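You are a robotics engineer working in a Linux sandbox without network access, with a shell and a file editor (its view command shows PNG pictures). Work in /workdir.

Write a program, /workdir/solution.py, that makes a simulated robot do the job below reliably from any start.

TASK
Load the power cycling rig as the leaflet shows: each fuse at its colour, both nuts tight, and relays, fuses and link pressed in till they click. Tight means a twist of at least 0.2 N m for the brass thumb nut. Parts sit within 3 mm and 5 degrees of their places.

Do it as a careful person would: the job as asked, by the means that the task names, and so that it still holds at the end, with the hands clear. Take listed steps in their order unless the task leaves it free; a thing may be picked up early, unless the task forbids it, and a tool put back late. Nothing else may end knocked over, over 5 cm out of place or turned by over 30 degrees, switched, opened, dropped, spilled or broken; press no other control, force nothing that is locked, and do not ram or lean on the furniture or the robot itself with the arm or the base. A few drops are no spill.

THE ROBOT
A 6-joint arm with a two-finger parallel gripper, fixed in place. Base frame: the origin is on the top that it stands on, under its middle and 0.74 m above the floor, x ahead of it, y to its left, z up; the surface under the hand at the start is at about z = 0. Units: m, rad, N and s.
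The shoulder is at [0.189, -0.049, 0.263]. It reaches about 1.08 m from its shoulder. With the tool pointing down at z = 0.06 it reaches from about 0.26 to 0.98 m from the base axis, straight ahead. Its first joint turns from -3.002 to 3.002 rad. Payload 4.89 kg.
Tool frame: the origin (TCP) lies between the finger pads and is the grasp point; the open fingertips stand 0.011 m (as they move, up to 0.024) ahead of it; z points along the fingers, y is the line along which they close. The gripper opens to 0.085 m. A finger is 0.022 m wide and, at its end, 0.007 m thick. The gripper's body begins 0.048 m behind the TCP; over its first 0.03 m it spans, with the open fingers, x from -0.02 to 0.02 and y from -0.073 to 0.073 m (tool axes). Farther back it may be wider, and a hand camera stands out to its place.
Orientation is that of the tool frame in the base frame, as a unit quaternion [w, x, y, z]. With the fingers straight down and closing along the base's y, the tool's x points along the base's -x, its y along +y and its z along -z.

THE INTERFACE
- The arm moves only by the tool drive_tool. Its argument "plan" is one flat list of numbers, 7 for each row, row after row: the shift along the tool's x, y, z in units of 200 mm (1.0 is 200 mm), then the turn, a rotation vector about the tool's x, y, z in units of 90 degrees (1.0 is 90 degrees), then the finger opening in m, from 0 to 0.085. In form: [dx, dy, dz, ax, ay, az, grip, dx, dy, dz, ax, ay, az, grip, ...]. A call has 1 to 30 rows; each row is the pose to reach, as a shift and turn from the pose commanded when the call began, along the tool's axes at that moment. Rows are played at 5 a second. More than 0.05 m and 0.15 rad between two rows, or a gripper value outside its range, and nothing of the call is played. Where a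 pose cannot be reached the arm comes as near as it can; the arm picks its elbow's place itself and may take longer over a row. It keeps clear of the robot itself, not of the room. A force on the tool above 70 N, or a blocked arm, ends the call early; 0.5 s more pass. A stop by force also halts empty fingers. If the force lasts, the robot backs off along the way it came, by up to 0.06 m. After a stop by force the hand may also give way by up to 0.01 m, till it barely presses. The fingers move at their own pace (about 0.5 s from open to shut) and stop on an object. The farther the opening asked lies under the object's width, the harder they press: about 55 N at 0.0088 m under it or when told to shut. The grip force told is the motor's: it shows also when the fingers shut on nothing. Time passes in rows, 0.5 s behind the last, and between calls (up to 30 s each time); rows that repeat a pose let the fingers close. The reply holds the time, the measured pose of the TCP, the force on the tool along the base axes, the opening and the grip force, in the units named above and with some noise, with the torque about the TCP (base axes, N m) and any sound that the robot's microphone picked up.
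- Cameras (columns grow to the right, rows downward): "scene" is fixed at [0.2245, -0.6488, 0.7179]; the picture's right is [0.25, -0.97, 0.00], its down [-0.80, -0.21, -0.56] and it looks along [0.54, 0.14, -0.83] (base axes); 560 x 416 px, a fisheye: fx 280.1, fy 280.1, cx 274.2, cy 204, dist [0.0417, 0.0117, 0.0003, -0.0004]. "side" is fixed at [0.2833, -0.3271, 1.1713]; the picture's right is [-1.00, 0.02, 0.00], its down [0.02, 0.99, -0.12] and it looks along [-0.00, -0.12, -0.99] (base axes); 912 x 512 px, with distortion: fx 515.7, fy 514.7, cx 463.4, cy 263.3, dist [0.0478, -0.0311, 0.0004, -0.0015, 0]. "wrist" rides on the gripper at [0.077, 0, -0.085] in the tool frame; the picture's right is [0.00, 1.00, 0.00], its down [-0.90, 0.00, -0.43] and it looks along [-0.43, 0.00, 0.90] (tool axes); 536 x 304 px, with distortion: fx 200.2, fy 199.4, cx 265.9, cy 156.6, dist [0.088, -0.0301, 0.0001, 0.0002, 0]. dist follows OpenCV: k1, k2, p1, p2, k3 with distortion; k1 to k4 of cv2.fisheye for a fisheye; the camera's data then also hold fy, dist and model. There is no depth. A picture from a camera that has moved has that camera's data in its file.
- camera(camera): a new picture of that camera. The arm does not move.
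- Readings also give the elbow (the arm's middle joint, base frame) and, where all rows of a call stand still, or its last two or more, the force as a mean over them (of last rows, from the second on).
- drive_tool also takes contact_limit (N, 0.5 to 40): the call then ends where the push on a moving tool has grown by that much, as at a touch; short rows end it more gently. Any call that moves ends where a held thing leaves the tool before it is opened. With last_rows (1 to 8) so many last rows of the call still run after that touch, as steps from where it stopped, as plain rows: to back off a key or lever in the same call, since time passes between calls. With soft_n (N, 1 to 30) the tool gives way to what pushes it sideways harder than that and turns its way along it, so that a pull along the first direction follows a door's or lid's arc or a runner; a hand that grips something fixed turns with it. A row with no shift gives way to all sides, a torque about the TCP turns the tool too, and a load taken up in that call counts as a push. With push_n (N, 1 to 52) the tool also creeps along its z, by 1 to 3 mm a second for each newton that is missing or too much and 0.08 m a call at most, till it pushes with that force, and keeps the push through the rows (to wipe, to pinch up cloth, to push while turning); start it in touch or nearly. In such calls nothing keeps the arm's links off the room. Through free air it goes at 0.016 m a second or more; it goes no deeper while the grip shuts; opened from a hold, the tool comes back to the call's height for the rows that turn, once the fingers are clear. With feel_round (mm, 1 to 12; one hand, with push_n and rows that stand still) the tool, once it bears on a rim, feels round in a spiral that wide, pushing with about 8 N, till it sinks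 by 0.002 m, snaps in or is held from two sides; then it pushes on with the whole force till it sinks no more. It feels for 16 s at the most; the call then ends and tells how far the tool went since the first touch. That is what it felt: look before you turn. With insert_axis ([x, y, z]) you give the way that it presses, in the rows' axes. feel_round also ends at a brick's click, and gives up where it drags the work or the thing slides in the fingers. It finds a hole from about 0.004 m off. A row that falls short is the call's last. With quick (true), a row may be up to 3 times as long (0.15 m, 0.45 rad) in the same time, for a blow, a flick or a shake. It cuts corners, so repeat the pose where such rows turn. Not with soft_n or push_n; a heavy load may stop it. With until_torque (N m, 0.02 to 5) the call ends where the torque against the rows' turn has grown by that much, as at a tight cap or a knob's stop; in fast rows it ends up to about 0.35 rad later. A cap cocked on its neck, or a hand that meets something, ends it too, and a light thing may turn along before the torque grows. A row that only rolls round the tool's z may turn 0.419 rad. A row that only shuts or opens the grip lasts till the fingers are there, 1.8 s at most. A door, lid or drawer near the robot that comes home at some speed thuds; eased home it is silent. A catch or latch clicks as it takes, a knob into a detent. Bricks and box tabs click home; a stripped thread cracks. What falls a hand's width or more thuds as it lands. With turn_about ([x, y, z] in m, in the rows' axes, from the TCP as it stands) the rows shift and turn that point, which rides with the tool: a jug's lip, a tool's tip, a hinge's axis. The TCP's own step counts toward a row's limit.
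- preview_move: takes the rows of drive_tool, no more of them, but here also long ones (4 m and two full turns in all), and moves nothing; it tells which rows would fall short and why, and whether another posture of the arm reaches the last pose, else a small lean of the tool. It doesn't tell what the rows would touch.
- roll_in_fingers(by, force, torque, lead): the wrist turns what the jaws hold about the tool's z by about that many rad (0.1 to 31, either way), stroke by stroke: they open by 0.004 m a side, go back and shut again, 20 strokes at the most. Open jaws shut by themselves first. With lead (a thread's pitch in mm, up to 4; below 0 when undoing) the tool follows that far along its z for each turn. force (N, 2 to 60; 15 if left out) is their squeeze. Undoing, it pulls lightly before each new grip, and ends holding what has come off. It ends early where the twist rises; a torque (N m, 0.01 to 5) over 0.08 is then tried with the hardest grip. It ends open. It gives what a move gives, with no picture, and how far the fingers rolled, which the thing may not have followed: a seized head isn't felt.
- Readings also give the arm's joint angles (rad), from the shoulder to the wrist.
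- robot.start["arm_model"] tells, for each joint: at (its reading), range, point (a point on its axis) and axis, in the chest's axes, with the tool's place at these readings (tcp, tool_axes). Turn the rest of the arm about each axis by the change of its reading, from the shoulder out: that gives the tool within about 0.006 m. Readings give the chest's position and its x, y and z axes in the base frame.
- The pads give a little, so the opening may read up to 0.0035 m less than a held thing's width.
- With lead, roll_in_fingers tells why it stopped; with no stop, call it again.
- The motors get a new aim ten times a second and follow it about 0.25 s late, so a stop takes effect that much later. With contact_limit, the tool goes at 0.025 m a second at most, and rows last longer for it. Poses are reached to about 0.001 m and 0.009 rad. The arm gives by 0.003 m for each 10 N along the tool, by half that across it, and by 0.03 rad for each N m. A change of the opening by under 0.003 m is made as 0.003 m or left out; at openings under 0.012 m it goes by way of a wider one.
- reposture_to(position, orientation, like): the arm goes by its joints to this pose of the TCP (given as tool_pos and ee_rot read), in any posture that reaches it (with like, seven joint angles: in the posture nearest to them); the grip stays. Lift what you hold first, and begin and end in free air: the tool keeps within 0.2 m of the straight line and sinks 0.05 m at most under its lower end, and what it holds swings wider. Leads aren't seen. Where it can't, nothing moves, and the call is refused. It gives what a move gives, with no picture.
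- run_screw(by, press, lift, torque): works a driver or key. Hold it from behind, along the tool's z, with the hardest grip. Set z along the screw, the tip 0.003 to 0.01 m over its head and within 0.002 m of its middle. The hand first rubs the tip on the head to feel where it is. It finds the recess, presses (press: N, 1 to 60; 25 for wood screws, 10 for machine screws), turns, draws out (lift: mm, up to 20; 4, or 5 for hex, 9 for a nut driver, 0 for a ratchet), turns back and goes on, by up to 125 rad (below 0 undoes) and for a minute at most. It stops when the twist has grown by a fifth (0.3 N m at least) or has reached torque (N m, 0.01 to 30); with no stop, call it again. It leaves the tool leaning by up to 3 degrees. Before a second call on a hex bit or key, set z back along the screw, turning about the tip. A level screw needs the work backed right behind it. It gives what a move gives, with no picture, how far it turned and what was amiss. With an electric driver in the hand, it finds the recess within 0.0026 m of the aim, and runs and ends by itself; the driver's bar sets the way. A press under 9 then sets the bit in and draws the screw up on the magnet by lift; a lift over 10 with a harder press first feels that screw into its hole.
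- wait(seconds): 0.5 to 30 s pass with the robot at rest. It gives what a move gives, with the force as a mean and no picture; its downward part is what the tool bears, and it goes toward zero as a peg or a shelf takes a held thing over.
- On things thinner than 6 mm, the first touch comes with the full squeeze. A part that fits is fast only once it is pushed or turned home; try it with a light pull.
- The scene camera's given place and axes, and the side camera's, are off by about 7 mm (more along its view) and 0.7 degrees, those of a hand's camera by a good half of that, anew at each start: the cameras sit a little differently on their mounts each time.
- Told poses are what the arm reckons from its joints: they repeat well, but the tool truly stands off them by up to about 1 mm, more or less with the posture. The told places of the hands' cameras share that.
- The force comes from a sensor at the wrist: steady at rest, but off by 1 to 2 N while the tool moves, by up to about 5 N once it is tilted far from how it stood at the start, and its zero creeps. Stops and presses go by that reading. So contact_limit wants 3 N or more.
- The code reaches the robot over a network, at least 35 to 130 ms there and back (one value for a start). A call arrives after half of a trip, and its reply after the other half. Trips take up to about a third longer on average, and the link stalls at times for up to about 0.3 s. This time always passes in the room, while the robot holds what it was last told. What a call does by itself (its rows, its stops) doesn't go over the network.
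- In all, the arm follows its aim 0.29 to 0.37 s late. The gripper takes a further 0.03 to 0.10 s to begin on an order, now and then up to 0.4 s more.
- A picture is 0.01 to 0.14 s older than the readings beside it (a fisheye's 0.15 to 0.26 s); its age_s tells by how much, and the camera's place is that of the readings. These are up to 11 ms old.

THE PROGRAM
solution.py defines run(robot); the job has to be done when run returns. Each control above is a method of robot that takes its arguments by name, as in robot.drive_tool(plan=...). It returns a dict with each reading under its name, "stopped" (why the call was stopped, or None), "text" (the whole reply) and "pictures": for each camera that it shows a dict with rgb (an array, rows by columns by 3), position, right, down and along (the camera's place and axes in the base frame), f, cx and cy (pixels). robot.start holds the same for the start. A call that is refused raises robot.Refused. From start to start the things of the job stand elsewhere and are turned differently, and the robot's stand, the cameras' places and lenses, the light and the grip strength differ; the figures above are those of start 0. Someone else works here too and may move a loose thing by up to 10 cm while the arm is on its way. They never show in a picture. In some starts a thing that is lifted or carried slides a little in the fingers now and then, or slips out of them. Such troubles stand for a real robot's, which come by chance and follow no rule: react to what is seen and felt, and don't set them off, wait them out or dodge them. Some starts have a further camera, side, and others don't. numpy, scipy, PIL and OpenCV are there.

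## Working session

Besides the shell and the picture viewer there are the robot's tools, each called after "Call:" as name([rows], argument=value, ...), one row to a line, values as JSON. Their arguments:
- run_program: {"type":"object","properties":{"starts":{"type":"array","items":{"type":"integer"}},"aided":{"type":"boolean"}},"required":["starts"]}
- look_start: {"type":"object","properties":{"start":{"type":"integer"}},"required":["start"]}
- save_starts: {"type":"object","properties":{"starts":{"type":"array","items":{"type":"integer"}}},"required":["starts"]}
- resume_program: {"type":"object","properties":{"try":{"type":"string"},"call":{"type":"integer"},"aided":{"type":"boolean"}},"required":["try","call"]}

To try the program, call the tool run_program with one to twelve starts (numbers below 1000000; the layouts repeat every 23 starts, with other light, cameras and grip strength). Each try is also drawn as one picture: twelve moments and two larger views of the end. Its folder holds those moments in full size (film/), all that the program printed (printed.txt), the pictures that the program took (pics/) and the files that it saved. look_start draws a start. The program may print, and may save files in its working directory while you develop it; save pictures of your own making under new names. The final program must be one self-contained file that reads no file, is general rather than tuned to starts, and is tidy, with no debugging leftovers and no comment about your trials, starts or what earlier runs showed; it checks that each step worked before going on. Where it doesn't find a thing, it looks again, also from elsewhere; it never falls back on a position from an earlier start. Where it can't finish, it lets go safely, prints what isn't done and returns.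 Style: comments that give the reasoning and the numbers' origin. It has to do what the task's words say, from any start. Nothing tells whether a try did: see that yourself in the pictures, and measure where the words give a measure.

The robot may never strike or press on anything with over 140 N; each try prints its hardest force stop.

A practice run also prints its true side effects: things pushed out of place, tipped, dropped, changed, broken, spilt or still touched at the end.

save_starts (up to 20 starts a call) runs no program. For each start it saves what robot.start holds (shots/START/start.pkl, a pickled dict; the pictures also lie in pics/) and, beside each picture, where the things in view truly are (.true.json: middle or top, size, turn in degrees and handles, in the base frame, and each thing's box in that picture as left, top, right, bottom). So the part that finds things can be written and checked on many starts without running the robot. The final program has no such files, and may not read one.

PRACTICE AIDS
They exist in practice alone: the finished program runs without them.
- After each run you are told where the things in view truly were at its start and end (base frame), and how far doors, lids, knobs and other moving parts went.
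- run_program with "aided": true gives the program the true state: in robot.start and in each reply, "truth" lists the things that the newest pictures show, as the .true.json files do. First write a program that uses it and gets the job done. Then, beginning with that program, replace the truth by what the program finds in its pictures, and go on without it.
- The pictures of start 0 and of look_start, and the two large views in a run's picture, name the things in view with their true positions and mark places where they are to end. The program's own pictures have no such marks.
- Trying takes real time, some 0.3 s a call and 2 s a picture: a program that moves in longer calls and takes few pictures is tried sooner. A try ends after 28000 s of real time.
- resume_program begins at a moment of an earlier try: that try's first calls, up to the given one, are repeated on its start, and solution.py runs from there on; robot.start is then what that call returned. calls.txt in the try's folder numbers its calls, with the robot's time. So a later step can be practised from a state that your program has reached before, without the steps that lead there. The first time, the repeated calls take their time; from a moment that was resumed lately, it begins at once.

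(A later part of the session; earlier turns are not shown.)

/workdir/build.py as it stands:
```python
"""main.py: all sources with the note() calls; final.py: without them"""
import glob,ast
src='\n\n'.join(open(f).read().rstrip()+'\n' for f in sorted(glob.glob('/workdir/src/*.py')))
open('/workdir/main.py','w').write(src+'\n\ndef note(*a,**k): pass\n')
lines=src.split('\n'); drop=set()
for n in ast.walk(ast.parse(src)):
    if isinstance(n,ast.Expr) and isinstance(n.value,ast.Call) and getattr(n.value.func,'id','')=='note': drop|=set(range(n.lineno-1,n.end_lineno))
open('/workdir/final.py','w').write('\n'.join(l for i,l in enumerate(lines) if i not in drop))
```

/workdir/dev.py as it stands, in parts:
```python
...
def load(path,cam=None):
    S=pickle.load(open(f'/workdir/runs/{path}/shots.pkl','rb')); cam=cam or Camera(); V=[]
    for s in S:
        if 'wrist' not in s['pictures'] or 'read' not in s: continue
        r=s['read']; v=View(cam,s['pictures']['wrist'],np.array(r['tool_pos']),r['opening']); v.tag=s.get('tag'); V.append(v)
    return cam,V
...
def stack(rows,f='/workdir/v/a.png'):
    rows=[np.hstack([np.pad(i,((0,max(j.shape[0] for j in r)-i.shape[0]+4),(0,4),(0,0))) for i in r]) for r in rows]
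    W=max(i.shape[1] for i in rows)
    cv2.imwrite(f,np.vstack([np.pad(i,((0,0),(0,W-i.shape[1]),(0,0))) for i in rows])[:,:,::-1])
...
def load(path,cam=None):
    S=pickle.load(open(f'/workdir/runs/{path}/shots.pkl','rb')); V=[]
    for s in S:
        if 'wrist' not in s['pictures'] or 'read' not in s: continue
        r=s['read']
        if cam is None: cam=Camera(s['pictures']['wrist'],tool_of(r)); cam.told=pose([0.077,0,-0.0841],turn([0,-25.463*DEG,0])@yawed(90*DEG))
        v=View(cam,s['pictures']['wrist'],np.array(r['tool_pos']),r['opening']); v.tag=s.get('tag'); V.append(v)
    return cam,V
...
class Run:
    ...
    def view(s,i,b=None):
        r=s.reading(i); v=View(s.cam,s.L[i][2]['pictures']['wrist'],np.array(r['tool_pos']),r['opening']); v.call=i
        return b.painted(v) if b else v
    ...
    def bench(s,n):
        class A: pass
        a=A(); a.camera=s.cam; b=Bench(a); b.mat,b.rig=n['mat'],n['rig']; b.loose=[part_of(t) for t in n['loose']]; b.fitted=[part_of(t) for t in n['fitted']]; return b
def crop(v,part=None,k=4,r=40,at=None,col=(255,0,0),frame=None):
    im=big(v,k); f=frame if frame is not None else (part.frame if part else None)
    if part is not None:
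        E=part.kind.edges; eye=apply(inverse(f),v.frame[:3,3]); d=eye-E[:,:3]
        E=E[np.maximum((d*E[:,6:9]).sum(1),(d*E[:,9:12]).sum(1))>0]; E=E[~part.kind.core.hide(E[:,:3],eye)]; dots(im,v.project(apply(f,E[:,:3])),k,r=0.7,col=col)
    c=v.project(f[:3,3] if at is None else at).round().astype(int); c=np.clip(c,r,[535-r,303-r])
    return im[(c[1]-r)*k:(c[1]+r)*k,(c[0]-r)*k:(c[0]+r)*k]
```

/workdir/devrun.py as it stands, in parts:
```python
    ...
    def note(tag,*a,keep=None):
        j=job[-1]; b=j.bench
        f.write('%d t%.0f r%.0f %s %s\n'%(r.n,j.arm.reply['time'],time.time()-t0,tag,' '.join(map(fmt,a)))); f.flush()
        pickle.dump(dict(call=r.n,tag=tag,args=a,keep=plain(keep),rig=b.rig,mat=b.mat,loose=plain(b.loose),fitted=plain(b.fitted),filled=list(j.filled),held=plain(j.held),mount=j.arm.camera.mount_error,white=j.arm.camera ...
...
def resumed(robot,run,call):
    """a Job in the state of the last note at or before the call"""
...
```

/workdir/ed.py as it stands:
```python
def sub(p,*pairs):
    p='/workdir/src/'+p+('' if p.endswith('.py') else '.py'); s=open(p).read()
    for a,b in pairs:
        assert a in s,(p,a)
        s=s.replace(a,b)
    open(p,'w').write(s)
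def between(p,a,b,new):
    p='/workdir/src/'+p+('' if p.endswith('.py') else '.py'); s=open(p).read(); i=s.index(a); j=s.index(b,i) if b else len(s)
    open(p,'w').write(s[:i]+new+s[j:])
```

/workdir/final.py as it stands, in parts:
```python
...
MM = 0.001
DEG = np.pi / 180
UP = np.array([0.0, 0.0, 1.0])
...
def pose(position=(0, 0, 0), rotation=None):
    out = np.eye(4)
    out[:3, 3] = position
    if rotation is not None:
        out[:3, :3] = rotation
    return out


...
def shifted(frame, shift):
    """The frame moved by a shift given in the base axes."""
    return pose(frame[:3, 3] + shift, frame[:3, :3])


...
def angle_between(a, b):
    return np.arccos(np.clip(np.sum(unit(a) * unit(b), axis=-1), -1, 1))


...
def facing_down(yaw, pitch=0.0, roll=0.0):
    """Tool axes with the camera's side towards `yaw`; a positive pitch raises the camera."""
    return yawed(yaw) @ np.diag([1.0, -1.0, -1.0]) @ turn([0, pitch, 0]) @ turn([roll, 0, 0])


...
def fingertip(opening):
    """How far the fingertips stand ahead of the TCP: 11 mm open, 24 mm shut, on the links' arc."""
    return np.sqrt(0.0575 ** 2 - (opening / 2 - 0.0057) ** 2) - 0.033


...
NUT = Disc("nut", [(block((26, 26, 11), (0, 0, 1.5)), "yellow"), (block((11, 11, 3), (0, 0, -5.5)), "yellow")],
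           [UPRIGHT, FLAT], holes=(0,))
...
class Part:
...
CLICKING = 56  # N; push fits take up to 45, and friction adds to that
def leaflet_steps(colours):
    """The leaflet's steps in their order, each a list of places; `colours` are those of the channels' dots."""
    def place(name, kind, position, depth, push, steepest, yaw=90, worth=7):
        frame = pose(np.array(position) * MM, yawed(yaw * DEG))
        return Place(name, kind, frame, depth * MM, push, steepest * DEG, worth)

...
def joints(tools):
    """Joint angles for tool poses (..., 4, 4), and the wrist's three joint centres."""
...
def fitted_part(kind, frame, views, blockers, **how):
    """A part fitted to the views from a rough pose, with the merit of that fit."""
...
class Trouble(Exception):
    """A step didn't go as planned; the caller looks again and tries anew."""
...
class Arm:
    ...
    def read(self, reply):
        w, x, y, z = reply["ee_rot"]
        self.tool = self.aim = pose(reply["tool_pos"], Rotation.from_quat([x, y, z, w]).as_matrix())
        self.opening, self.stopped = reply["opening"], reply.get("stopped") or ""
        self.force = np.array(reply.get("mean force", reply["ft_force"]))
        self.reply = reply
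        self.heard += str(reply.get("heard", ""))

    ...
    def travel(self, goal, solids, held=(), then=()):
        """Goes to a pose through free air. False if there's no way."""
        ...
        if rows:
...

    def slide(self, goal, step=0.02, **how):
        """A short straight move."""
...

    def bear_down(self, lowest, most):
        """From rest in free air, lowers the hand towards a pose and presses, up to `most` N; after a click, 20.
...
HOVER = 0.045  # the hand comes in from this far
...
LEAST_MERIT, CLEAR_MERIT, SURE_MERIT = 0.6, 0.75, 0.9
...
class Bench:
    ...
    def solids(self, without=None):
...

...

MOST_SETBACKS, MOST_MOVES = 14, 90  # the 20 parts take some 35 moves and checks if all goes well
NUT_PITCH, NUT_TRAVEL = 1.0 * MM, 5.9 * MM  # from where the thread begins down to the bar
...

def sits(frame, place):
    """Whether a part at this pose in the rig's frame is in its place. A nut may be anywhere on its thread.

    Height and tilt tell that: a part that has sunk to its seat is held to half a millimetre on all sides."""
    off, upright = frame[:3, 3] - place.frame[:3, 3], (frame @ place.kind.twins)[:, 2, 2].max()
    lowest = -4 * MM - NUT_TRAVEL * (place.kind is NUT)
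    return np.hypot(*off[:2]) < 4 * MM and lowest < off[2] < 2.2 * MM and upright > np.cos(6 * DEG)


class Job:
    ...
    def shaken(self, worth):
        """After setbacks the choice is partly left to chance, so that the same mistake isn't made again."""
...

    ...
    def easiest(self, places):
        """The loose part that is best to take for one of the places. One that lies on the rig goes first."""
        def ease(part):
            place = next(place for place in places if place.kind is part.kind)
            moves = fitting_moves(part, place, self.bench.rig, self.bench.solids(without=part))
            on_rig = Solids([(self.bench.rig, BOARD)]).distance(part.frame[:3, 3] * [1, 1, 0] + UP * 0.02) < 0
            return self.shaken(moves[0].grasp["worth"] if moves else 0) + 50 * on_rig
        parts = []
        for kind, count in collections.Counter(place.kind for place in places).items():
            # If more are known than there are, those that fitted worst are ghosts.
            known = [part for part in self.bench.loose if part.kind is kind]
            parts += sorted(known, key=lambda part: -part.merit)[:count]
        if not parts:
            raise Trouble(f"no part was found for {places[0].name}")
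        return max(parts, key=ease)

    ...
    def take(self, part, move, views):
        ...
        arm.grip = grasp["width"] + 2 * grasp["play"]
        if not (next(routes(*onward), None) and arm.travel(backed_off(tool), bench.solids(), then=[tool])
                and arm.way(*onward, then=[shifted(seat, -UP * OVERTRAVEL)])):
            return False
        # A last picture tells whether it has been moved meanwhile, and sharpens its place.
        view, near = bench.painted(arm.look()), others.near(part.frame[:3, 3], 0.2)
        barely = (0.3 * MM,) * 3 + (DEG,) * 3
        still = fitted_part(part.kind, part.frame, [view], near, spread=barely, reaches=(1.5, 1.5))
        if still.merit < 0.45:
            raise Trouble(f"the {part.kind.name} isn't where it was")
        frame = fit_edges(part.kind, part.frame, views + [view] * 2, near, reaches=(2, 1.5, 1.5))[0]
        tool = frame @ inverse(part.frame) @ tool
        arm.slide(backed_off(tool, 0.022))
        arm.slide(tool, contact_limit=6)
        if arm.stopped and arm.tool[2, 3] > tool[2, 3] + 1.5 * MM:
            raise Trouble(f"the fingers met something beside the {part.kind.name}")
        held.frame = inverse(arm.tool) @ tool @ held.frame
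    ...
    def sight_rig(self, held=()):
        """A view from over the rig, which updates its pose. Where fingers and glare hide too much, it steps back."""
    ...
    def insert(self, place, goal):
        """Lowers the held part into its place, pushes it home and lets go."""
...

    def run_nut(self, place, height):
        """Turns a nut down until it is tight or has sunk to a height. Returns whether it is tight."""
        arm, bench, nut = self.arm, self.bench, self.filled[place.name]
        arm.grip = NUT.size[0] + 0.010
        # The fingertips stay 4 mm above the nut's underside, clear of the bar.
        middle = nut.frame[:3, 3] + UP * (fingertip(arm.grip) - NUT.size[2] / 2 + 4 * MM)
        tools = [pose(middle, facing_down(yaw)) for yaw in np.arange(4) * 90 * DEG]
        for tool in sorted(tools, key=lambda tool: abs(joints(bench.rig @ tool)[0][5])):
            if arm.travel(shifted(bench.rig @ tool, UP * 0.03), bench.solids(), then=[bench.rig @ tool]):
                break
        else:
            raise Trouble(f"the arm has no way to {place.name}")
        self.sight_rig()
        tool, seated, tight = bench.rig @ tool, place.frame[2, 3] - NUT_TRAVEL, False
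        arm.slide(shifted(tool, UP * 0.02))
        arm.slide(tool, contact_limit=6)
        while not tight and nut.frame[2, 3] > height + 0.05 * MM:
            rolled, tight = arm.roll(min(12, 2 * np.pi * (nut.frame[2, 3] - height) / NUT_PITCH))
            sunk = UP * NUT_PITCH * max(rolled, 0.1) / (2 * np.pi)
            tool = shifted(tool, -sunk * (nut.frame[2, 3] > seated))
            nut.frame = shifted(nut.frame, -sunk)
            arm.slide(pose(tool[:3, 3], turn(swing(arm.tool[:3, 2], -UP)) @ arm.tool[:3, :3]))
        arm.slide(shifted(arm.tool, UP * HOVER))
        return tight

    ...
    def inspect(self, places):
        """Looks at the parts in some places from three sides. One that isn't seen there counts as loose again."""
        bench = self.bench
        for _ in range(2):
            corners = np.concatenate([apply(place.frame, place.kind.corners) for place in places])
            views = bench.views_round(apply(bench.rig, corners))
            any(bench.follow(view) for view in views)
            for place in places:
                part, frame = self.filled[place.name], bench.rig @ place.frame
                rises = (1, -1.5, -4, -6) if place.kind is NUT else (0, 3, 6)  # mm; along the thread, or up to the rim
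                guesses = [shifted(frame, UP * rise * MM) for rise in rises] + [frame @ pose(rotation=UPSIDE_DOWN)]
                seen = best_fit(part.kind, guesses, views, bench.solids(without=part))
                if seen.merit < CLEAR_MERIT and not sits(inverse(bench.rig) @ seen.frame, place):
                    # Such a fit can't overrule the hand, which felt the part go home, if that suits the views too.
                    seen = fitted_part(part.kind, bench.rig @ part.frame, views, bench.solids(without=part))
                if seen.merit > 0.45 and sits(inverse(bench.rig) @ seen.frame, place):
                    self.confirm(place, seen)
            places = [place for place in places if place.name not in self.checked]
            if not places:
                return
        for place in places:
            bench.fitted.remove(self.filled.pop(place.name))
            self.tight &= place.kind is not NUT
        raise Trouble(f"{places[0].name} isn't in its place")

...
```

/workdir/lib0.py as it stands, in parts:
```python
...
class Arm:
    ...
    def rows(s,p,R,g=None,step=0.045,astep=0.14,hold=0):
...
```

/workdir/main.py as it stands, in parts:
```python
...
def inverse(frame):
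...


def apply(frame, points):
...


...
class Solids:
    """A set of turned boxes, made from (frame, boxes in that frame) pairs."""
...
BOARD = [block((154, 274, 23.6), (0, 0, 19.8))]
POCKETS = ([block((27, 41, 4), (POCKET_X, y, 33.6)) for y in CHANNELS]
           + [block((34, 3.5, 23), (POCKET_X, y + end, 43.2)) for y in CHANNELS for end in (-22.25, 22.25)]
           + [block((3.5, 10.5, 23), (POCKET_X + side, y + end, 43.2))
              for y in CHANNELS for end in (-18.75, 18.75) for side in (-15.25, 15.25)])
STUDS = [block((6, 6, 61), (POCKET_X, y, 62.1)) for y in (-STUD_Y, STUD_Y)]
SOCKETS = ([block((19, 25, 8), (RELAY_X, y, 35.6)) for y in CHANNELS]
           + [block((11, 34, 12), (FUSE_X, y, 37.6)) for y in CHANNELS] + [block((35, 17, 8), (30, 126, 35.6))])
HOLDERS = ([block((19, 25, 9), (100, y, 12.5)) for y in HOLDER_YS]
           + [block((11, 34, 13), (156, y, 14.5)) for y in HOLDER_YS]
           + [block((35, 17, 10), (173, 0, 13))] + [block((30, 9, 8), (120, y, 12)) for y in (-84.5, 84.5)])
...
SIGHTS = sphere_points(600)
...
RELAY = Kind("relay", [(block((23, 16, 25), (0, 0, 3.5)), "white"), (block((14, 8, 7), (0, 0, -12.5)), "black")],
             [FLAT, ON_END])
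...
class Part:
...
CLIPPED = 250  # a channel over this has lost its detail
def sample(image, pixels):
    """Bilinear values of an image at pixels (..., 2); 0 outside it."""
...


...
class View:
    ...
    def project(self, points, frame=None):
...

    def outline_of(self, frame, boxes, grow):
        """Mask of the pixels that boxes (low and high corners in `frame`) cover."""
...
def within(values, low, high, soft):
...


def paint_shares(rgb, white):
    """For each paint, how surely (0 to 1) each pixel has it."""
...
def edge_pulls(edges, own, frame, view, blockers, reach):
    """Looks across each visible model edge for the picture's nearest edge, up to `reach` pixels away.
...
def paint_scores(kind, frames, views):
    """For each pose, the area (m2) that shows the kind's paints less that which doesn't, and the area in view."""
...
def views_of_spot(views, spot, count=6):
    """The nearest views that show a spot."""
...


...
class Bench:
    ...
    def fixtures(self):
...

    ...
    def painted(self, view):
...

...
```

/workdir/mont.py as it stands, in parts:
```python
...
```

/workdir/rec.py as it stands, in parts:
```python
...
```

```bash
cd /workdir && export OMP_NUM_THREADS=1 OPENBLAS_NUM_THREADS=1; cat > t90.py <<'E'
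"""features of real and ghost relay fits"""
from dev import *
D=pickle.load(open('v/rel_v0.pkl','rb')); runs={}; rows=[]; ims={True:[],False:[]}
stub=RELAY.edges[:,2]<-0.0095
for run,call,what,pics,frame,merit,right,near in D:
    if near and not right or merit<0.5: continue
    R=runs.get(run) or runs.setdefault(run,Run(run)); n=[n for n in R.N if n['call']==call][0]; b=R.bench(n)
    V=views_of_spot([R.view(c) for c in pics],frame[:3,3]); V=[b.painted(v) for v in V]; S=Solids(b.fixtures()).near(frame[:3,3],0.2); f={}
    if not V: continue
    for nm,E in(('body',RELAY.edges[~stub]),('stub',RELAY.edges[stub])):
        off,sure,_,burnt=(np.concatenate(c) for c in zip(*[edge_pulls(E,RELAY.core,frame,v,S,1.5) for v in V])); m=sure*np.exp(-(off/0.7)**2)
        f[nm]=(len(m),m.sum(),burnt.sum(),(m*burnt).sum())
    P={}
    for v in V:
        eye=apply(inverse(frame),v.frame[:3,3]); w=RELAY.shown[(SIGHTS@eye).argmax()]; uv=v.project(apply(frame,RELAY.points)); fr=sample(v.free,uv); bu=sample(v.burnt,uv)
        for k,nm in enumerate(RELAY.paints):
            val=sample(np.float32(v.maps[nm]),uv); s=RELAY.paint==k; P[nm]=P.get(nm,0)+np.array([(w*fr)[s].sum(),(w*val)[s].sum(),(w*bu*fr)[s].sum()])*1e6
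    rows.append((right,merit,len(V),f,P,run,call,what))
    if merit>0.6 and len(ims[right])<24 and (not right or merit<0.8): ims[right].append([crop(v,Part(RELAY,frame),k=3,r=24) for v in V[:2]])
pickle.dump(rows,open('v/rel_feat.pkl','wb'))
for right,merit,nv,f,P,run,call,what in sorted(rows,key=lambda r:(r[0],r[1])):
    if merit>0.6 and merit<0.8 or not right and merit>0.6: print('R' if right else 'g','%.2f'%merit,run[9:],call,what,nv,'body n%d m%.2f b%.2f'%(f['body'][0],f['body'][1]/max(f['body'][0],1),f['body'][2]/max(f['body'][0],1)),'stub n%d m%.2f b%.2f'%(f['stub'][0],f['stub'][1]/max(f['stub'][0],1),f['stub'][2]/max(f['stub'][0],1)),*['%s a%.0f s%.2f b%.2f'%(k,v[0],v[1]/max(v[0],1),v[2]/max(v[0],1)) for k,v in P.items()])
stack([sum(ims[r][i:i+6],[]) for r in(True,False) for i in range(0,len(ims[r]),6)])
E
time python3 t90.py
```

```text
g 0.61 2011 817 survey 6 body n503 m0.24 b0.50 stub n88 m0.36 b0.35 white a3913 s0.54 b0.52 black a303 s-0.20 b0.44
g 0.62 2011 945 survey 2 body n131 m0.35 b0.35 stub n6 m0.17 b0.06 white a1380 s0.65 b0.29 black a23 s-0.22 b0.18
g 0.63 2011 883 survey 5 body n413 m0.31 b0.39 stub n14 m0.39 b0.31 white a3018 s0.38 b0.47 black a25 s-0.20 b0.31
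g 0.63 2011 883 survey 3 body n232 m0.28 b0.56 stub n35 m0.25 b0.47 white a2172 s0.43 b0.71 black a133 s-0.23 b0.71
g 0.63 139 1263 survey 2 body n143 m0.15 b0.40 stub n21 m0.00 b0.52 white a1249 s0.63 b0.46 black a52 s-0.20 b0.52
g 0.64 139 898 survey 3 body n211 m0.11 b0.63 stub n28 m0.00 b0.82 white a1924 s0.48 b0.62 black a138 s-0.20 b1.00
g 0.65 2011 1094 close 2 body n136 m0.30 b0.57 stub n32 m0.25 b0.54 white a1506 s0.53 b0.55 black a174 s-0.20 b0.58
g 0.66 2011 306 survey 3 body n272 m0.45 b0.16 stub n49 m0.22 b0.58 white a1775 s0.53 b0.38 black a177 s-0.20 b0.75
g 0.66 2011 1085 survey 4 body n320 m0.37 b0.18 stub n81 m0.17 b0.30 white a2182 s0.30 b0.29 black a373 s-0.31 b0.38
g 0.68 1220 730 survey 2 body n150 m0.19 b0.43 stub n3 m0.13 b0.00 white a1377 s0.60 b0.37 black a25 s-0.20 b0.00
g 0.69 2011 817 survey 2 body n152 m0.42 b0.20 stub n27 m0.40 b0.21 white a1223 s0.52 b0.22 black a105 s-0.20 b0.26
g 0.69 139 1038 survey 2 body n152 m0.13 b0.52 stub n23 m0.41 b0.33 white a1514 s0.55 b0.50 black a50 s-0.20 b0.85
g 0.73 2011 128 survey 4 body n341 m0.31 b0.34 stub n51 m0.32 b0.35 white a2829 s0.44 b0.37 black a224 s-0.20 b0.31
g 0.75 2011 1085 survey 2 body n179 m0.33 b0.40 stub n17 m0.36 b0.04 white a1494 s0.63 b0.42 black a0 s0.00 b0.00
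g 0.76 2011 954 close 3 body n223 m0.40 b0.23 stub n45 m0.43 b0.17 white a1733 s0.63 b0.23 black a147 s-0.20 b0.26
g 0.81 2011 817 survey 3 body n270 m0.48 b0.23 stub n6 m0.32 b0.36 white a1701 s0.49 b0.49 black a19 s-0.20 b0.44
g 0.83 2011 945 survey 3 body n251 m0.50 b0.20 stub n5 m0.20 b0.40 white a1691 s0.51 b0.45 black a19 s-0.20 b0.38
g 0.85 2011 945 survey 2 body n180 m0.40 b0.31 stub n3 m0.43 b0.01 white a1383 s0.68 b0.26 black a0 s0.00 b0.00
g 0.85 2011 50 survey 4 body n248 m0.39 b0.28 stub n14 m0.03 b0.70 white a1947 s0.38 b0.46 black a57 s-0.20 b0.88
R 0.63 139 1174 close 3 body n257 m0.39 b0.32 stub n61 m0.62 b0.00 white a2166 s0.19 b0.51 black a355 s0.23 b0.00
R 0.64 139 120 survey 4 body n352 m0.41 b0.12 stub n85 m0.67 b0.00 white a2772 s0.32 b0.55 black a440 s0.04 b0.00
R 0.64 139 1038 survey 5 body n426 m0.38 b0.14 stub n99 m0.61 b0.00 white a3404 s0.39 b0.52 black a569 s0.13 b0.00
R 0.65 139 819 close 3 body n243 m0.37 b0.30 stub n55 m0.69 b0.00 white a2111 s0.24 b0.54 black a293 s0.42 b0.00
R 0.65 1220 730 survey 5 body n433 m0.49 b0.10 stub n102 m0.56 b0.00 white a3454 s0.24 b0.39 black a578 s0.30 b0.00
R 0.66 139 120 survey 5 body n340 m0.40 b0.14 stub n78 m0.49 b0.00 white a3192 s0.47 b0.41 black a387 s-0.02 b0.00
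R 0.66 139 898 survey 5 body n426 m0.41 b0.16 stub n99 m0.58 b0.00 white a3404 s0.39 b0.51 black a569 s0.18 b0.00
R 0.66 139 980 survey 3 body n272 m0.38 b0.27 stub n50 m0.64 b0.00 white a2153 s0.43 b0.50 black a272 s0.10 b0.00
R 0.67 139 778 survey 5 body n428 m0.35 b0.22 stub n97 m0.73 b0.00 white a3538 s0.33 b0.41 black a487 s0.36 b0.00
R 0.67 139 778 survey 3 body n269 m0.36 b0.34 stub n51 m0.65 b0.00 white a2153 s0.38 b0.61 black a272 s0.10 b0.00
R 0.67 1220 748 close 3 body n244 m0.52 b0.06 stub n70 m0.57 b0.00 white a2145 s0.25 b0.32 black a399 s0.21 b0.00
R 0.67 139 980 survey 4 body n354 m0.47 b0.14 stub n89 m0.50 b0.00 white a2828 s0.37 b0.51 black a492 s0.08 b0.00
R 0.68 139 778 survey 4 body n295 m0.42 b0.18 stub n84 m0.64 b0.00 white a2496 s0.38 b0.59 black a497 s0.08 b0.00
R 0.68 1220 730 survey 6 body n445 m0.50 b0.07 stub n103 m0.58 b0.00 white a4109 s0.34 b0.23 black a572 s0.11 b0.00
R 0.68 1220 679 close 3 body n243 m0.51 b0.01 stub n57 m0.63 b0.00 white a2109 s0.31 b0.30 black a302 s0.35 b0.00
R 0.69 1220 869 survey 5 body n365 m0.52 b0.01 stub n90 m0.56 b0.00 white a3212 s0.29 b0.31 black a523 s0.14 b0.00
R 0.69 139 710 close 3 body n249 m0.42 b0.19 stub n57 m0.61 b0.00 white a2163 s0.39 b0.44 black a311 s0.14 b0.00
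R 0.69 139 514 survey 5 body n431 m0.43 b0.13 stub n102 m0.66 b0.00 white a3413 s0.38 b0.49 black a578 s0.26 b0.00
R 0.69 139 1107 survey 4 body n352 m0.47 b0.13 stub n89 m0.54 b0.00 white a2828 s0.38 b0.51 black a492 s0.11 b0.00
R 0.69 1220 116 survey 5 body n381 m0.45 b0.15 stub n99 m0.66 b0.00 white a3469 s0.29 b0.30 black a546 s0.36 b0.00
R 0.69 1220 50 survey 5 body n407 m0.47 b0.11 stub n112 m0.55 b0.00 white a3537 s0.39 b0.26 black a580 s0.17 b0.00
R 0.70 139 120 survey 6 body n471 m0.40 b0.18 stub n128 m0.62 b0.00 white a3727 s0.37 b0.37 black a702 s0.43 b0.00
R 0.70 139 50 survey 6 body n485 m0.41 b0.12 stub n130 m0.62 b0.00 white a4148 s0.41 b0.39 black a687 s0.13 b0.00
R 0.72 1220 50 survey 5 body n385 m0.53 b0.06 stub n103 m0.58 b0.00 white a3160 s0.26 b0.33 black a590 s0.38 b0.00
R 0.72 2011 1025 close 3 body n270 m0.54 b0.12 stub n0 m0.00 b0.00 white a1977 s0.27 b0.44 black a0 s0.00 b0.00
R 0.73 139 1107 survey 4 body n309 m0.40 b0.23 stub n74 m0.58 b0.00 white a2539 s0.45 b0.43 black a333 s0.02 b0.00
R 0.73 139 50 survey 4 body n353 m0.49 b0.09 stub n76 m0.60 b0.00 white a2817 s0.40 b0.46 black a435 s0.27 b0.00
R 0.73 2011 817 survey 6 body n521 m0.61 b0.08 stub n0 m0.00 b0.00 white a3882 s0.19 b0.30 black a23 s-0.20 b0.00
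R 0.75 139 1047 close 3 body n241 m0.46 b0.14 stub n64 m0.66 b0.00 white a2125 s0.39 b0.44 black a312 s0.51 b0.00
R 0.75 139 1116 close 3 body n260 m0.52 b0.15 stub n57 m0.67 b0.00 white a2207 s0.33 b0.42 black a292 s0.16 b0.00
R 0.76 2011 945 survey 6 body n521 m0.61 b0.11 stub n0 m0.00 b0.00 white a3956 s0.20 b0.27 black a20 s-0.20 b0.00
R 0.77 2011 1279 close 3 body n251 m0.52 b0.22 stub n55 m0.76 b0.00 white a2092 s0.24 b0.55 black a371 s0.33 b0.00
R 0.78 139 514 survey 5 body n388 m0.56 b0.08 stub n105 m0.62 b0.00 white a3281 s0.39 b0.39 black a592 s0.20 b0.00
R 0.78 2011 1016 survey 4 body n341 m0.63 b0.08 stub n0 m0.00 b0.00 white a2431 s0.23 b0.34 black a23 s-0.20 b0.00
R 0.78 2011 50 survey 6 body n521 m0.66 b0.01 stub n0 m0.00 b0.00 white a4094 s0.24 b0.18 black a38 s-0.20 b0.00
R 0.78 1220 781 close 3 body n237 m0.47 b0.08 stub n61 m0.69 b0.00 white a2129 s0.49 b0.19 black a363 s0.44 b0.00
R 0.79 139 1149 close 3 body n269 m0.37 b0.37 stub n54 m0.58 b0.00 white a2042 s0.29 b0.58 black a279 s0.42 b0.00
R 0.80 1220 887 close 3 body n235 m0.60 b0.01 stub n60 m0.54 b0.00 white a2213 s0.45 b0.17 black a342 s0.31 b0.00
R 0.80 139 514 survey 5 body n362 m0.50 b0.18 stub n105 m0.72 b0.00 white a2891 s0.35 b0.45 black a602 s0.48 b0.00
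real	1m23.697s
user	1m26.911s
sys	0m3.978s
```

View /workdir/v/a.png

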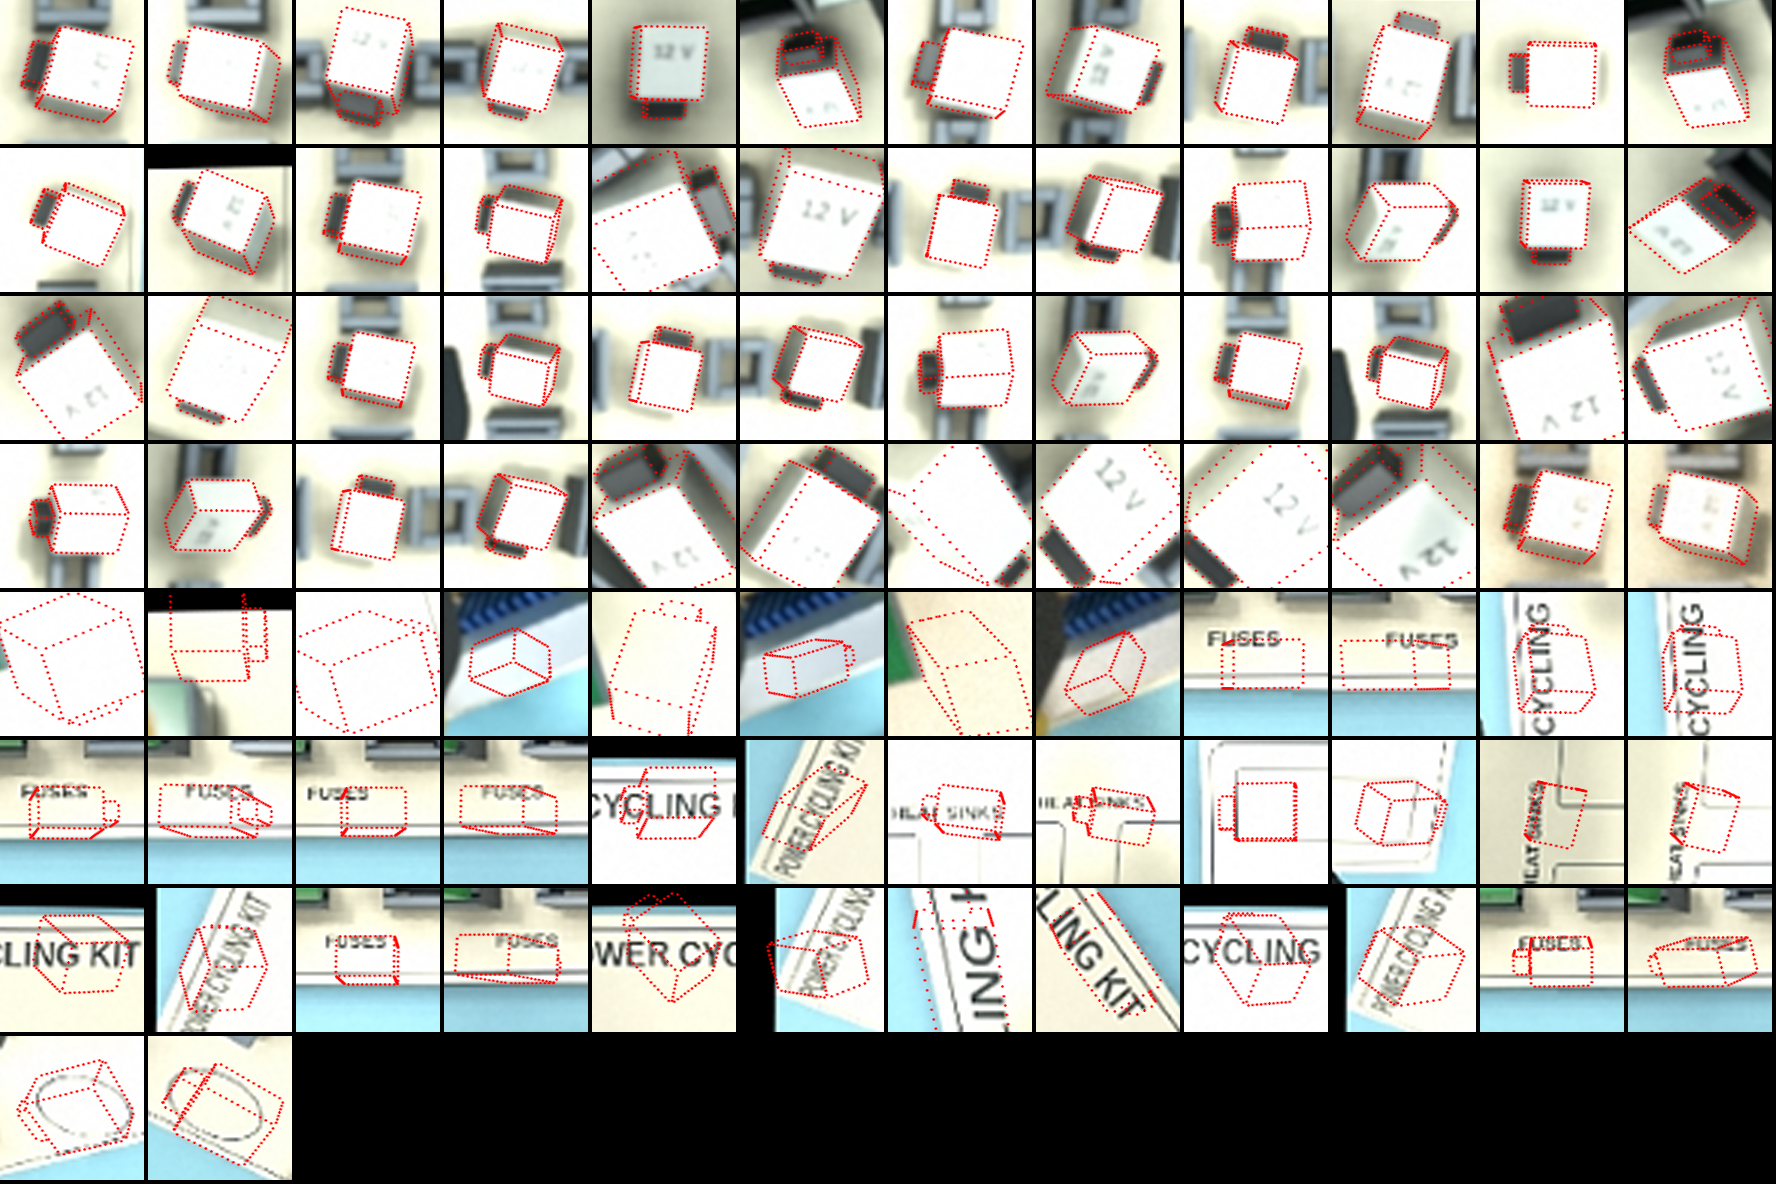

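```bash
cd /workdir && export OMP_NUM_THREADS=1 OPENBLAS_NUM_THREADS=1; cat > t91.py <<'E'
"""paint variants on fixed real and ghost relay fits"""
from dev import *
D=pickle.load(open('v/rel_v0.pkl','rb')); runs={}; rows=[]
def maps(view,mat,rig,close=0,warm=0,glare=0,hole=0):
    rgb=cv2.GaussianBlur(view.rgb,(0,0),0.7); W=view.camera.white; shares=paint_shares(rgb,W)
    if close:
        c=cv2.morphologyEx(rgb,cv2.MORPH_CLOSE,np.ones((close,close))); s2=paint_shares(c,W); shares['white']=np.minimum(shares['white'],s2['white'])
    if hole:
        grey=view.tones.mean(-1); shares['white']*=1-within(cv2.GaussianBlur(grey,(0,0),hole)-grey,0.5,99,1)
    clipped=within(rgb[...,0],CLIPPED,999,6); rel=rgb/W
    if warm:
        m=clipped*within(rel[...,2]/np.maximum(rel[...,0],0.01),0.9,warm,0.04); shares['white']*=1-m; shares['mat']=np.maximum(shares['mat'],m)
    holders, board = view.outline_of(mat, HOLDERS, 3), view.outline_of(rig, BOARD + POCKETS + STUDS, 3)
    dull = view.rgb[..., 0] < 0.85 * W[0]
    shares["white"] *= 1 - holders * dull
    shares["black"] *= 1 - np.maximum(holders, view.outline_of(rig, SOCKETS, 3))
    bare = np.max([shares["mat"] * (1 - np.maximum(holders, board)), shares["table"], shares["board"] * board], 0)
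    if glare: shares['black']-=glare*clipped
    view.stack=(None,None); view.maps={p:np.float16(cv2.GaussianBlur(1.2*shares[p]-0.2-0.8*bare,(0,0),1.0)*view.free) for p in('white','black')}
VAR=[{},dict(close=5),dict(hole=2),dict(warm=1.06),dict(warm=1.09),dict(glare=2),dict(close=5,warm=1.06,glare=2),dict(close=5,warm=1.09,glare=2),dict(hole=2,warm=1.06,glare=2)]
for run,call,what,pics,frame,merit,right,near in D:
    if near and not right or merit<0.57 or right and merit>0.8: continue
    R=runs.get(run) or runs.setdefault(run,Run(run)); n=[n for n in R.N if n['call']==call][0]; b=R.bench(n)
    V=views_of_spot([R.view(c) for c in pics],frame[:3,3]); out=[]
    if not V: continue
    for var in VAR:
        for v in V: maps(v,b.mat,b.rig,**var)
        s,a=paint_scores(RELAY,frame[None],V)[:,0]; out.append(0.5*s/a)
    rows.append((right,run,merit+np.array(out)-out[0]))
for run in runs:
    print(run,runs[run].cam.white)
    for right in(True,False):
        A=np.array([r[2] for r in rows if r[0]==right and r[1]==run]); print(' real ' if right else ' ghost',len(A),'mean',A.mean(0).round(2),'extreme',(A.min(0) if right else A.max(0)).round(2))
E
time python3 t91.py
```

```text
040_start139 [230.8449 235.071  211.2062]
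 real  23 mean [0.7  0.68 0.67 0.69 0.56 0.7  0.67 0.54 0.66] extreme [0.63 0.62 0.6  0.62 0.47 0.63 0.61 0.45 0.59]
 ghost 4 mean [0.64 0.64 0.64 0.58 0.46 0.61 0.54 0.43 0.54] extreme [0.69 0.69 0.69 0.69 0.56 0.65 0.65 0.55 0.65]
040_start1220 [233.4812 224.9991 195.2054]
 real  11 mean [0.7  0.68 0.68 0.7  0.69 0.7  0.68 0.68 0.68] extreme [0.6  0.58 0.59 0.6  0.59 0.6  0.58 0.58 0.58]
 ghost 3 mean [0.61 0.59 0.59 0.54 0.45 0.56 0.48 0.39 0.48] extreme [0.68 0.68 0.67 0.56 0.49 0.68 0.56 0.45 0.56]
040_start2011 [231.899  229.7342 205.2348]
 real  6 mean [0.76 0.74 0.74 0.75 0.75 0.76 0.74 0.74 0.74] extreme [0.72 0.71 0.72 0.72 0.71 0.72 0.71 0.7  0.71]
 ghost 24 mean [0.67 0.61 0.59 0.61 0.56 0.63 0.52 0.48 0.5 ] extreme [0.85 0.79 0.78 0.76 0.75 0.85 0.72 0.7  0.67]
real	3m38.694s
user	3m40.558s
sys	0m2.868s
```

```bash
cd /workdir && for f in runs/02[2-9]*/notes.txt runs/03*/notes.txt runs/04*/notes.txt; do awk -v f=$(basename $(dirname $f)) '$4=="close"{k=$5" "$6} $4=="pregrasp" && $6<0.56 {p=f" "$1" "k" "$5" "$6; next} p&&($4=="TROUBLE"||$4=="grip"){print p,"->",$4,$5,$6,$7,$8; p=""}' $f; done; ls -la runs/*/log.pkl | awk '{print $5,$9}' | tail -12
```

```text
022_start56 1024 relay 0.632 0.632 0.52 -> grip 0.016 0.0161 [-0.1 -0.1
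023_start59 122 module 1.19 1.19 -0.457 -> TROUBLE the module isn't where
023_start60 214 heat sink 0.988 -0.381 -> TROUBLE the heat sink isn't
023_start63 688 relay 0.939 0.939 0.54 -> grip 0.023 0.023 [-3.5 -3.3
023_start66 1159 relay 0.96 0.96 0.457 -> grip 0.023 0.0232 [-1.6 0.5
023_start71 601 relay 0.714 0.714 0.501 -> grip 0.023 0.023 [-1.6 -0.9
023_start74 732 relay 0.647 0.647 0.543 -> grip 0.023 0.0229 [0.3 0.8
040_start1220 557 nut 0.817 0.817 0.506 -> grip 0.026 0.0256 [-0.8 0.6
040_start1220 649 relay 0.602 0.602 0.554 -> grip 0.023 0.0232 [0.6 0.1
040_start1220 683 relay 0.681 0.681 0.333 -> TROUBLE the relay isn't where
040_start139 64 module 1.02 1.02 -0.174 -> TROUBLE the module isn't where
040_start139 461 clamp bar 0.672 0.542 -> grip 0.018 0.0185 [-0.7 -1.1
040_start139 714 relay 0.686 0.686 0.461 -> grip 0.023 0.0231 [-1.1 -0.0
040_start139 823 relay 0.644 0.644 0.481 -> grip 0.023 0.0231 [-0.0 -2.0
040_start139 1051 relay 0.742 0.742 0.383 -> TROUBLE the relay isn't where
040_start139 1178 relay 0.614 0.614 0.453 -> grip 0.023 0.0231 [0.3 0.5
040_start2011 898 relay 0.541 0.541 0.136 -> TROUBLE the relay isn't where
040_start2011 959 relay 0.566 0.566 0.117 -> TROUBLE the relay isn't where
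29804760 runs/032_start117/log.pkl
29818871 runs/032_start132/log.pkl
16401136 runs/032_start56/log.pkl
16405035 runs/032_start60/log.pkl
14916608 runs/032_start63/log.pkl
18392644 runs/032_start74/log.pkl
113837198 runs/040_start1220/log.pkl
171889301 runs/040_start139/log.pkl
98133516 runs/040_start143/log.pkl
182786262 runs/040_start2011/log.pkl
83338739 runs/040_start2036/log.pkl
100613783 runs/040_start2066/log.pkl
```

```bash
cd /workdir && export OMP_NUM_THREADS=1 OPENBLAS_NUM_THREADS=1; python3 - <<'E'
from ed import *
sub('80_job',
("MOST_SETBACKS, MOST_MOVES = 14, 90  #","MOST_SETBACKS, MOST_MOVES = 24, 120  #"),
('''def sits(frame, place):
''','''def sits(frame, place, rise=2.2 * MM, tilt=6 * DEG):
'''),
("lowest < off[2] < 2.2 * MM and upright > np.cos(6 * DEG)","lowest < off[2] < rise and upright > np.cos(tilt)"),
('''        """The loose part that is best to take for one of the places. One that lies on the rig goes first."""
''','''        """The loose part that is best to take for one of the places: first one on the rig, last a doubtful one."""
'''),
('''            return self.shaken(moves[0].grasp["worth"] if moves else 0) + 50 * on_rig
''','''            doubt = max(SURE_MERIT - part.merit, 0)
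            return self.shaken(moves[0].grasp["worth"] if moves else 0) + 50 * on_rig - 50 * doubt
'''),
("if still.merit < 0.45:","if still.merit < 0.42 * part.merit:"),
('''    def run_nut(self, place, height):
''','''    def hover_over(self, place, point):
        """Brings the empty hand upright over a point in the rig's frame. Returns the pose with the TCP on it."""
        tools = [pose(point, facing_down(yaw)) for yaw in np.arange(4) * 90 * DEG]
        for tool in sorted(tools, key=lambda tool: abs(joints(self.bench.rig @ tool)[0][5])):
            there = self.bench.rig @ tool
            if self.arm.travel(shifted(there, UP * 0.03), self.bench.solids(), then=[there]):
                self.sight_rig()
                self.arm.slide(shifted(self.bench.rig @ tool, UP * 0.02))
                return self.bench.rig @ tool
        raise Trouble(f"the arm has no way to {place.name}")

    def press_level(self, place):
        """Presses on a plug's top with the closed fingertips."""
        arm = self.arm
        arm.grip = MM
        tool = self.hover_over(place, place.frame[:3, 3] + UP * (place.kind.size[2] / 2 + fingertip(arm.grip)))
        short = arm.bear_down(shifted(tool, -UP * 0.008), 30) - tool[2, 3]
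        note("levelled", place.name, short / MM, arm.heard)
        arm.slide(shifted(arm.tool, UP * HOVER))

    def run_nut(self, place, height):
'''),
('''        arm, bench, nut = self.arm, self.bench, self.filled[place.name]
''','''        arm, nut, seated, tight = self.arm, self.filled[place.name], place.frame[2, 3] - NUT_TRAVEL, False
'''),
('''        middle = nut.frame[:3, 3] + UP * (fingertip(arm.grip) - NUT.size[2] / 2 + 4 * MM)
        tools = [pose(middle, facing_down(yaw)) for yaw in np.arange(4) * 90 * DEG]
        for tool in sorted(tools, key=lambda tool: abs(joints(bench.rig @ tool)[0][5])):
            if arm.travel(shifted(bench.rig @ tool, UP * 0.03), bench.solids(), then=[bench.rig @ tool]):
                break
        else:
            raise Trouble(f"the arm has no way to {place.name}")
        self.sight_rig()
        tool, seated, tight = bench.rig @ tool, place.frame[2, 3] - NUT_TRAVEL, False
        arm.slide(shifted(tool, UP * 0.02))
''','''        tool = self.hover_over(place, nut.frame[:3, 3] + UP * (fingertip(arm.grip) - NUT.size[2] / 2 + 4 * MM))
'''),
("        for _ in range(2):\n            corners","        for first_look in (True, False):\n            corners"),
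('''                if seen.merit < CLEAR_MERIT and not sits(inverse(bench.rig) @ seen.frame, place):
                    # Such a fit can't overrule the hand, which felt the part go home, if that suits the views too.
                    seen = fitted_part(part.kind, bench.rig @ part.frame, views, bench.solids(without=part))
''','''                in_rig = inverse(bench.rig) @ seen.frame
                # A plug can click while it is still tilted; pictures tell its tilt to about 2 degrees.
                if (first_look and place.push == CLICKING and seen.merit > 0.45
                        and sits(in_rig, place, 4 * MM, 15 * DEG) and not sits(in_rig, place, MM, 2.5 * DEG)):
                    note("askew", place.name, seen.merit, (seen.frame - frame)[:3, 3] / MM,
                         angle_between(seen.frame[:3, 2], UP) / DEG, keep=(seen, views))
                    self.press_level(place)
                    continue
                if seen.merit < CLEAR_MERIT and not sits(in_rig, place):
                    # Such a fit can't overrule the hand, which felt the part go home, if that suits the views too.
                    seen = fitted_part(part.kind, bench.rig @ part.frame, views, bench.solids(without=part))
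'''))
E
python3 build.py; awk 'length>120' final.py
cat > e12.py <<'E'
import sys
sys.path.insert(0,'/workdir')
import devrun,main
def run(robot):
    job,n=devrun.resumed(robot,'040_start139',1216); b=job.bench
    b.colours=['orange','yellow','red','green']; b.surveys=3; job.steps=main.leaflet_steps(b.colours); P=job.steps[4]
    job.filled={p.name:main.Part(p.kind,p.frame) for s in job.steps[:5] for p in s}; b.fitted=list(job.filled.values())
    for p in job.steps[3]: job.filled[p.name].frame=main.shifted(p.frame,-main.UP*0.006)
    for k in range(2):
        job.checked=set()
        try: job.inspect(P)
        except main.Trouble as t: print(t); break
    print(open('notes.txt').read())
E
cp e12.py solution.py
```

```text
(no output)
```

Call:
resume_program(try="040_start139", call=1216)

```text
start 139: the program ran to its end; ended at 1887 s after 88 calls; force stops 0; side effects: none; picture: runs/041_start139/film.png
truly, at the start (base frame, m): test module middle [0.505, -0.794, 0.015], turned -105.0 degrees; heat sink middle [0.538, -0.563, 0.019], turned 1.0 degrees; test module middle [0.377, -0.85, 0.015], turned -107.0 degrees; heat sink middle [0.524, -0.706, 0.019], turned -141.0 degrees; test module middle [0.358, -0.929, 0.013], turned -69.0 degrees; heat sink middle [0.456, -0.899, 0.019], turned -73.0 degrees; test module middle [0.339, -0.718, 0.015], turned -53.0 degrees; heat sink middle [0.537, -0.871, 0.019], turned -175.0 degrees; clamp bar middle [0.464, -0.54, 0.021], turned 90.0 degrees; plug-in relay middle [0.376, -0.361, 0.016], turned 179.0 degrees; orange fuse middle [0.525, -0.211, 0.012], turned 128.0 degrees; plug-in relay middle [0.447, -0.334, 0.016], turned -104.0 degrees; yellow fuse middle [0.55, -0.373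, 0.01], turned 63.0 degrees; plug-in relay middle [0.472, -0.249, 0.016], turned 166.0 degrees; red fuse middle [0.502, -0.15, 0.01], turned 157.0 degrees; plug-in relay middle [0.408, -0.188, 0.016], turned 157.0 degrees
truly, at the end (base frame, m): test module middle [0.298, -0.568, 0.043], turned 90.0 degrees; heat sink middle [0.299, -0.456, 0.06], turned -90.0 degrees; test module middle [0.299, -0.624, 0.043], turned -90.0 degrees; heat sink middle [0.299, -0.624, 0.06], turned 90.0 degrees; test module middle [0.298, -0.456, 0.043], turned -90.0 degrees; heat sink middle [0.299, -0.512, 0.06], turned 90.0 degrees; test module middle [0.299, -0.512, 0.043], turned -90.0 degrees; heat sink middle [0.299, -0.568, 0.06], turned 90.0 degrees; clamp bar middle [0.298, -0.54, 0.076], turned -90.0 degrees; plug-in relay middle [0.351, -0.568, 0.05], turned -90.0 degrees; orange fuse middle [0.525, -0.211, 0.012], turned 128.0 degrees; plug-in relay middle [0.351, -0.455, 0.05], turned 90.0 degrees; yellow fuse middle [0.552, -0.373, 0.007], turned 64.0 degrees; plug-in relay middle [0.351, -0.512, 0.05], turned -88.0 degrees; red fuse middle [0.502, -0.148, 0.007], turned 158.0 degrees; plug-in relay middle [0.351, -0.623, 0.05], turned -90.0 degrees
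6] [1.6 1.4 30.2]  [0.3 -1.2 4.5 -4.6 -3.0 -1.2]
20 t1816 r37 stage [1.5 -0.1 -0.6] [0.4 -1.3 29.5]  [0.2 -1.1 4.5 -4.2 -1.7 -1.2]
21 t1818 r40 levelled channel 2's relay -0.647 
22 t1819 r42 inspect channel 3's relay 0.797 [0.0 0.0 -0.3] 0.163
22 t1819 r43 askew channel 4's relay 0.895 [-1.3 0.7 0.2] 5.36
25 t1822 r46 follow [-0.1 0.3 0.0]
28 t1826 r53 stage [0.7 -0.1 0.7] [0.3 0.2 4.2]  [0.6 -0.1 4.0 -6.9 6.9 -0.9]
29 t1827 r57 stage [0.6 -0.6 0.5] [1.5 0.0 10.9]  [0.5 -0.6 4.5 -6.4 2.3 -1.7]
30 t1828 r61 stage [1.4 -0.6 -0.4] [3.4 2.1 18.5]  [0.5 -0.9 4.3 -5.8 -2.5 -2.2]
31 t1830 r65 stage [2.1 -0.5 -0.5] [4.7 0.7 25.1]  [0.2 -1.0 4.5 -5.5 -1.9 -0.5]
32 t1831 r69 stage [2.3 -0.5 -0.5] [1.1 0.0 30.2]  [0.2 -1.0 4.5 -5.0 -0.5 1.0]
33 t1832 r73 stage [2.4 -0.4 -0.5] [-1.8 0.6 30.8]  [0.4 -1.0 4.4 -4.9 2.1 0.7]
34 t1833 r76 levelled channel 4's relay -0.547 
44 t1841 r86 follow [-0.1 -0.3 0.0]
44 t1841 r87 inspect channel 2's relay 0.807 [0.8 0.0 0.7] 4.67
44 t1841 r87 inspect channel 4's relay 0.849 [0.2 0.3 -1.0] 0.737
55 t1852 r100 follow [0.3 0.1 0.0]
55 t1852 r100 askew channel 1's relay 0.81 [0.2 0.5 -0.4] 2.52
58 t1855 r103 follow [-0.2 -0.0 0.0]
61 t1859 r111 stage [-0.1 -0.4 -0.5] [-0.7 -0.8 4.1]  [0.1 -0.1 4.0 -4.0 1.4 2.6]
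62 t1860 r116 stage [-0.3 -0.5 -0.5] [-1.8 1.3 12.4]  [0.3 -0.6 4.4 -4.9 -3.4 -1.3]
63 t1862 r121 stage [-0.3 -0.6 -0.6] [-0.1 0.0 18.5]  [0.4 -0.7 4.5 -4.7 -4.5 -1.4]
64 t1863 r126 stage [-0.2 -0.6 -0.6] [-0.6 2.8 27.1]  [0.4 -1.0 4.5 -4.1 -3.8 -1.3]
65 t1864 r131 stage [-0.3 -0.5 -0.6] [1.2 -0.0 28.5]  [0.3 -1.0 4.5 -4.4 -4.0 -1.4]
66 t1865 r136 levelled channel 1's relay -0.647 
67 t1866 r138 inspect channel 2's relay 0.766 [0.4 -0.0 -0.1] 2.37
67 t1866 r139 askew channel 3's relay 0.809 [0.5 0.0 0.7] 5.07
70 t1869 r142 follow [0.1 -0.2 0.0]
73 t1873 r152 stage [-0.0 -0.4 -0.7] [2.4 -2.0 3.5]  [-0.6 0.2 3.7 -2.1 0.0 -0.4]
74 t1874 r156 stage [0.1 -0.5 -0.7] [-0.5 0.3 10.9]  [-0.4 -0.1 4.4 -5.5 1.1 -0.9]
75 t1876 r160 stage [0.1 -0.7 -0.8] [-2.0 3.4 20.7]  [-0.2 -0.6 4.2 -4.7 1.6 -1.1]
76 t1877 r164 stage [0.1 -0.7 -0.8] [-3.3 3.1 27.6]  [0.0 -0.9 4.4 -4.2 1.6 -1.4]
77 t1878 r168 stage [-0.0 -0.6 -0.8] [-1.2 0.2 29.1]  [0.1 -0.9 4.4 -4.9 1.2 -1.6]
78 t1879 r171 levelled channel 3's relay -0.847 
79 t1881 r174 inspect channel 4's relay 0.796 [0.0 0.3 -0.2] 2.29
88 t1887 r183 follow [0.1 -0.2 0.0]
88 t1887 r184 inspect channel 1's relay 0.769 [0.1 0.6 0.6] 0.657
88 t1887 r184 inspect channel 3's relay 0.802 [0.0 0.3 0.1] 2.62
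```

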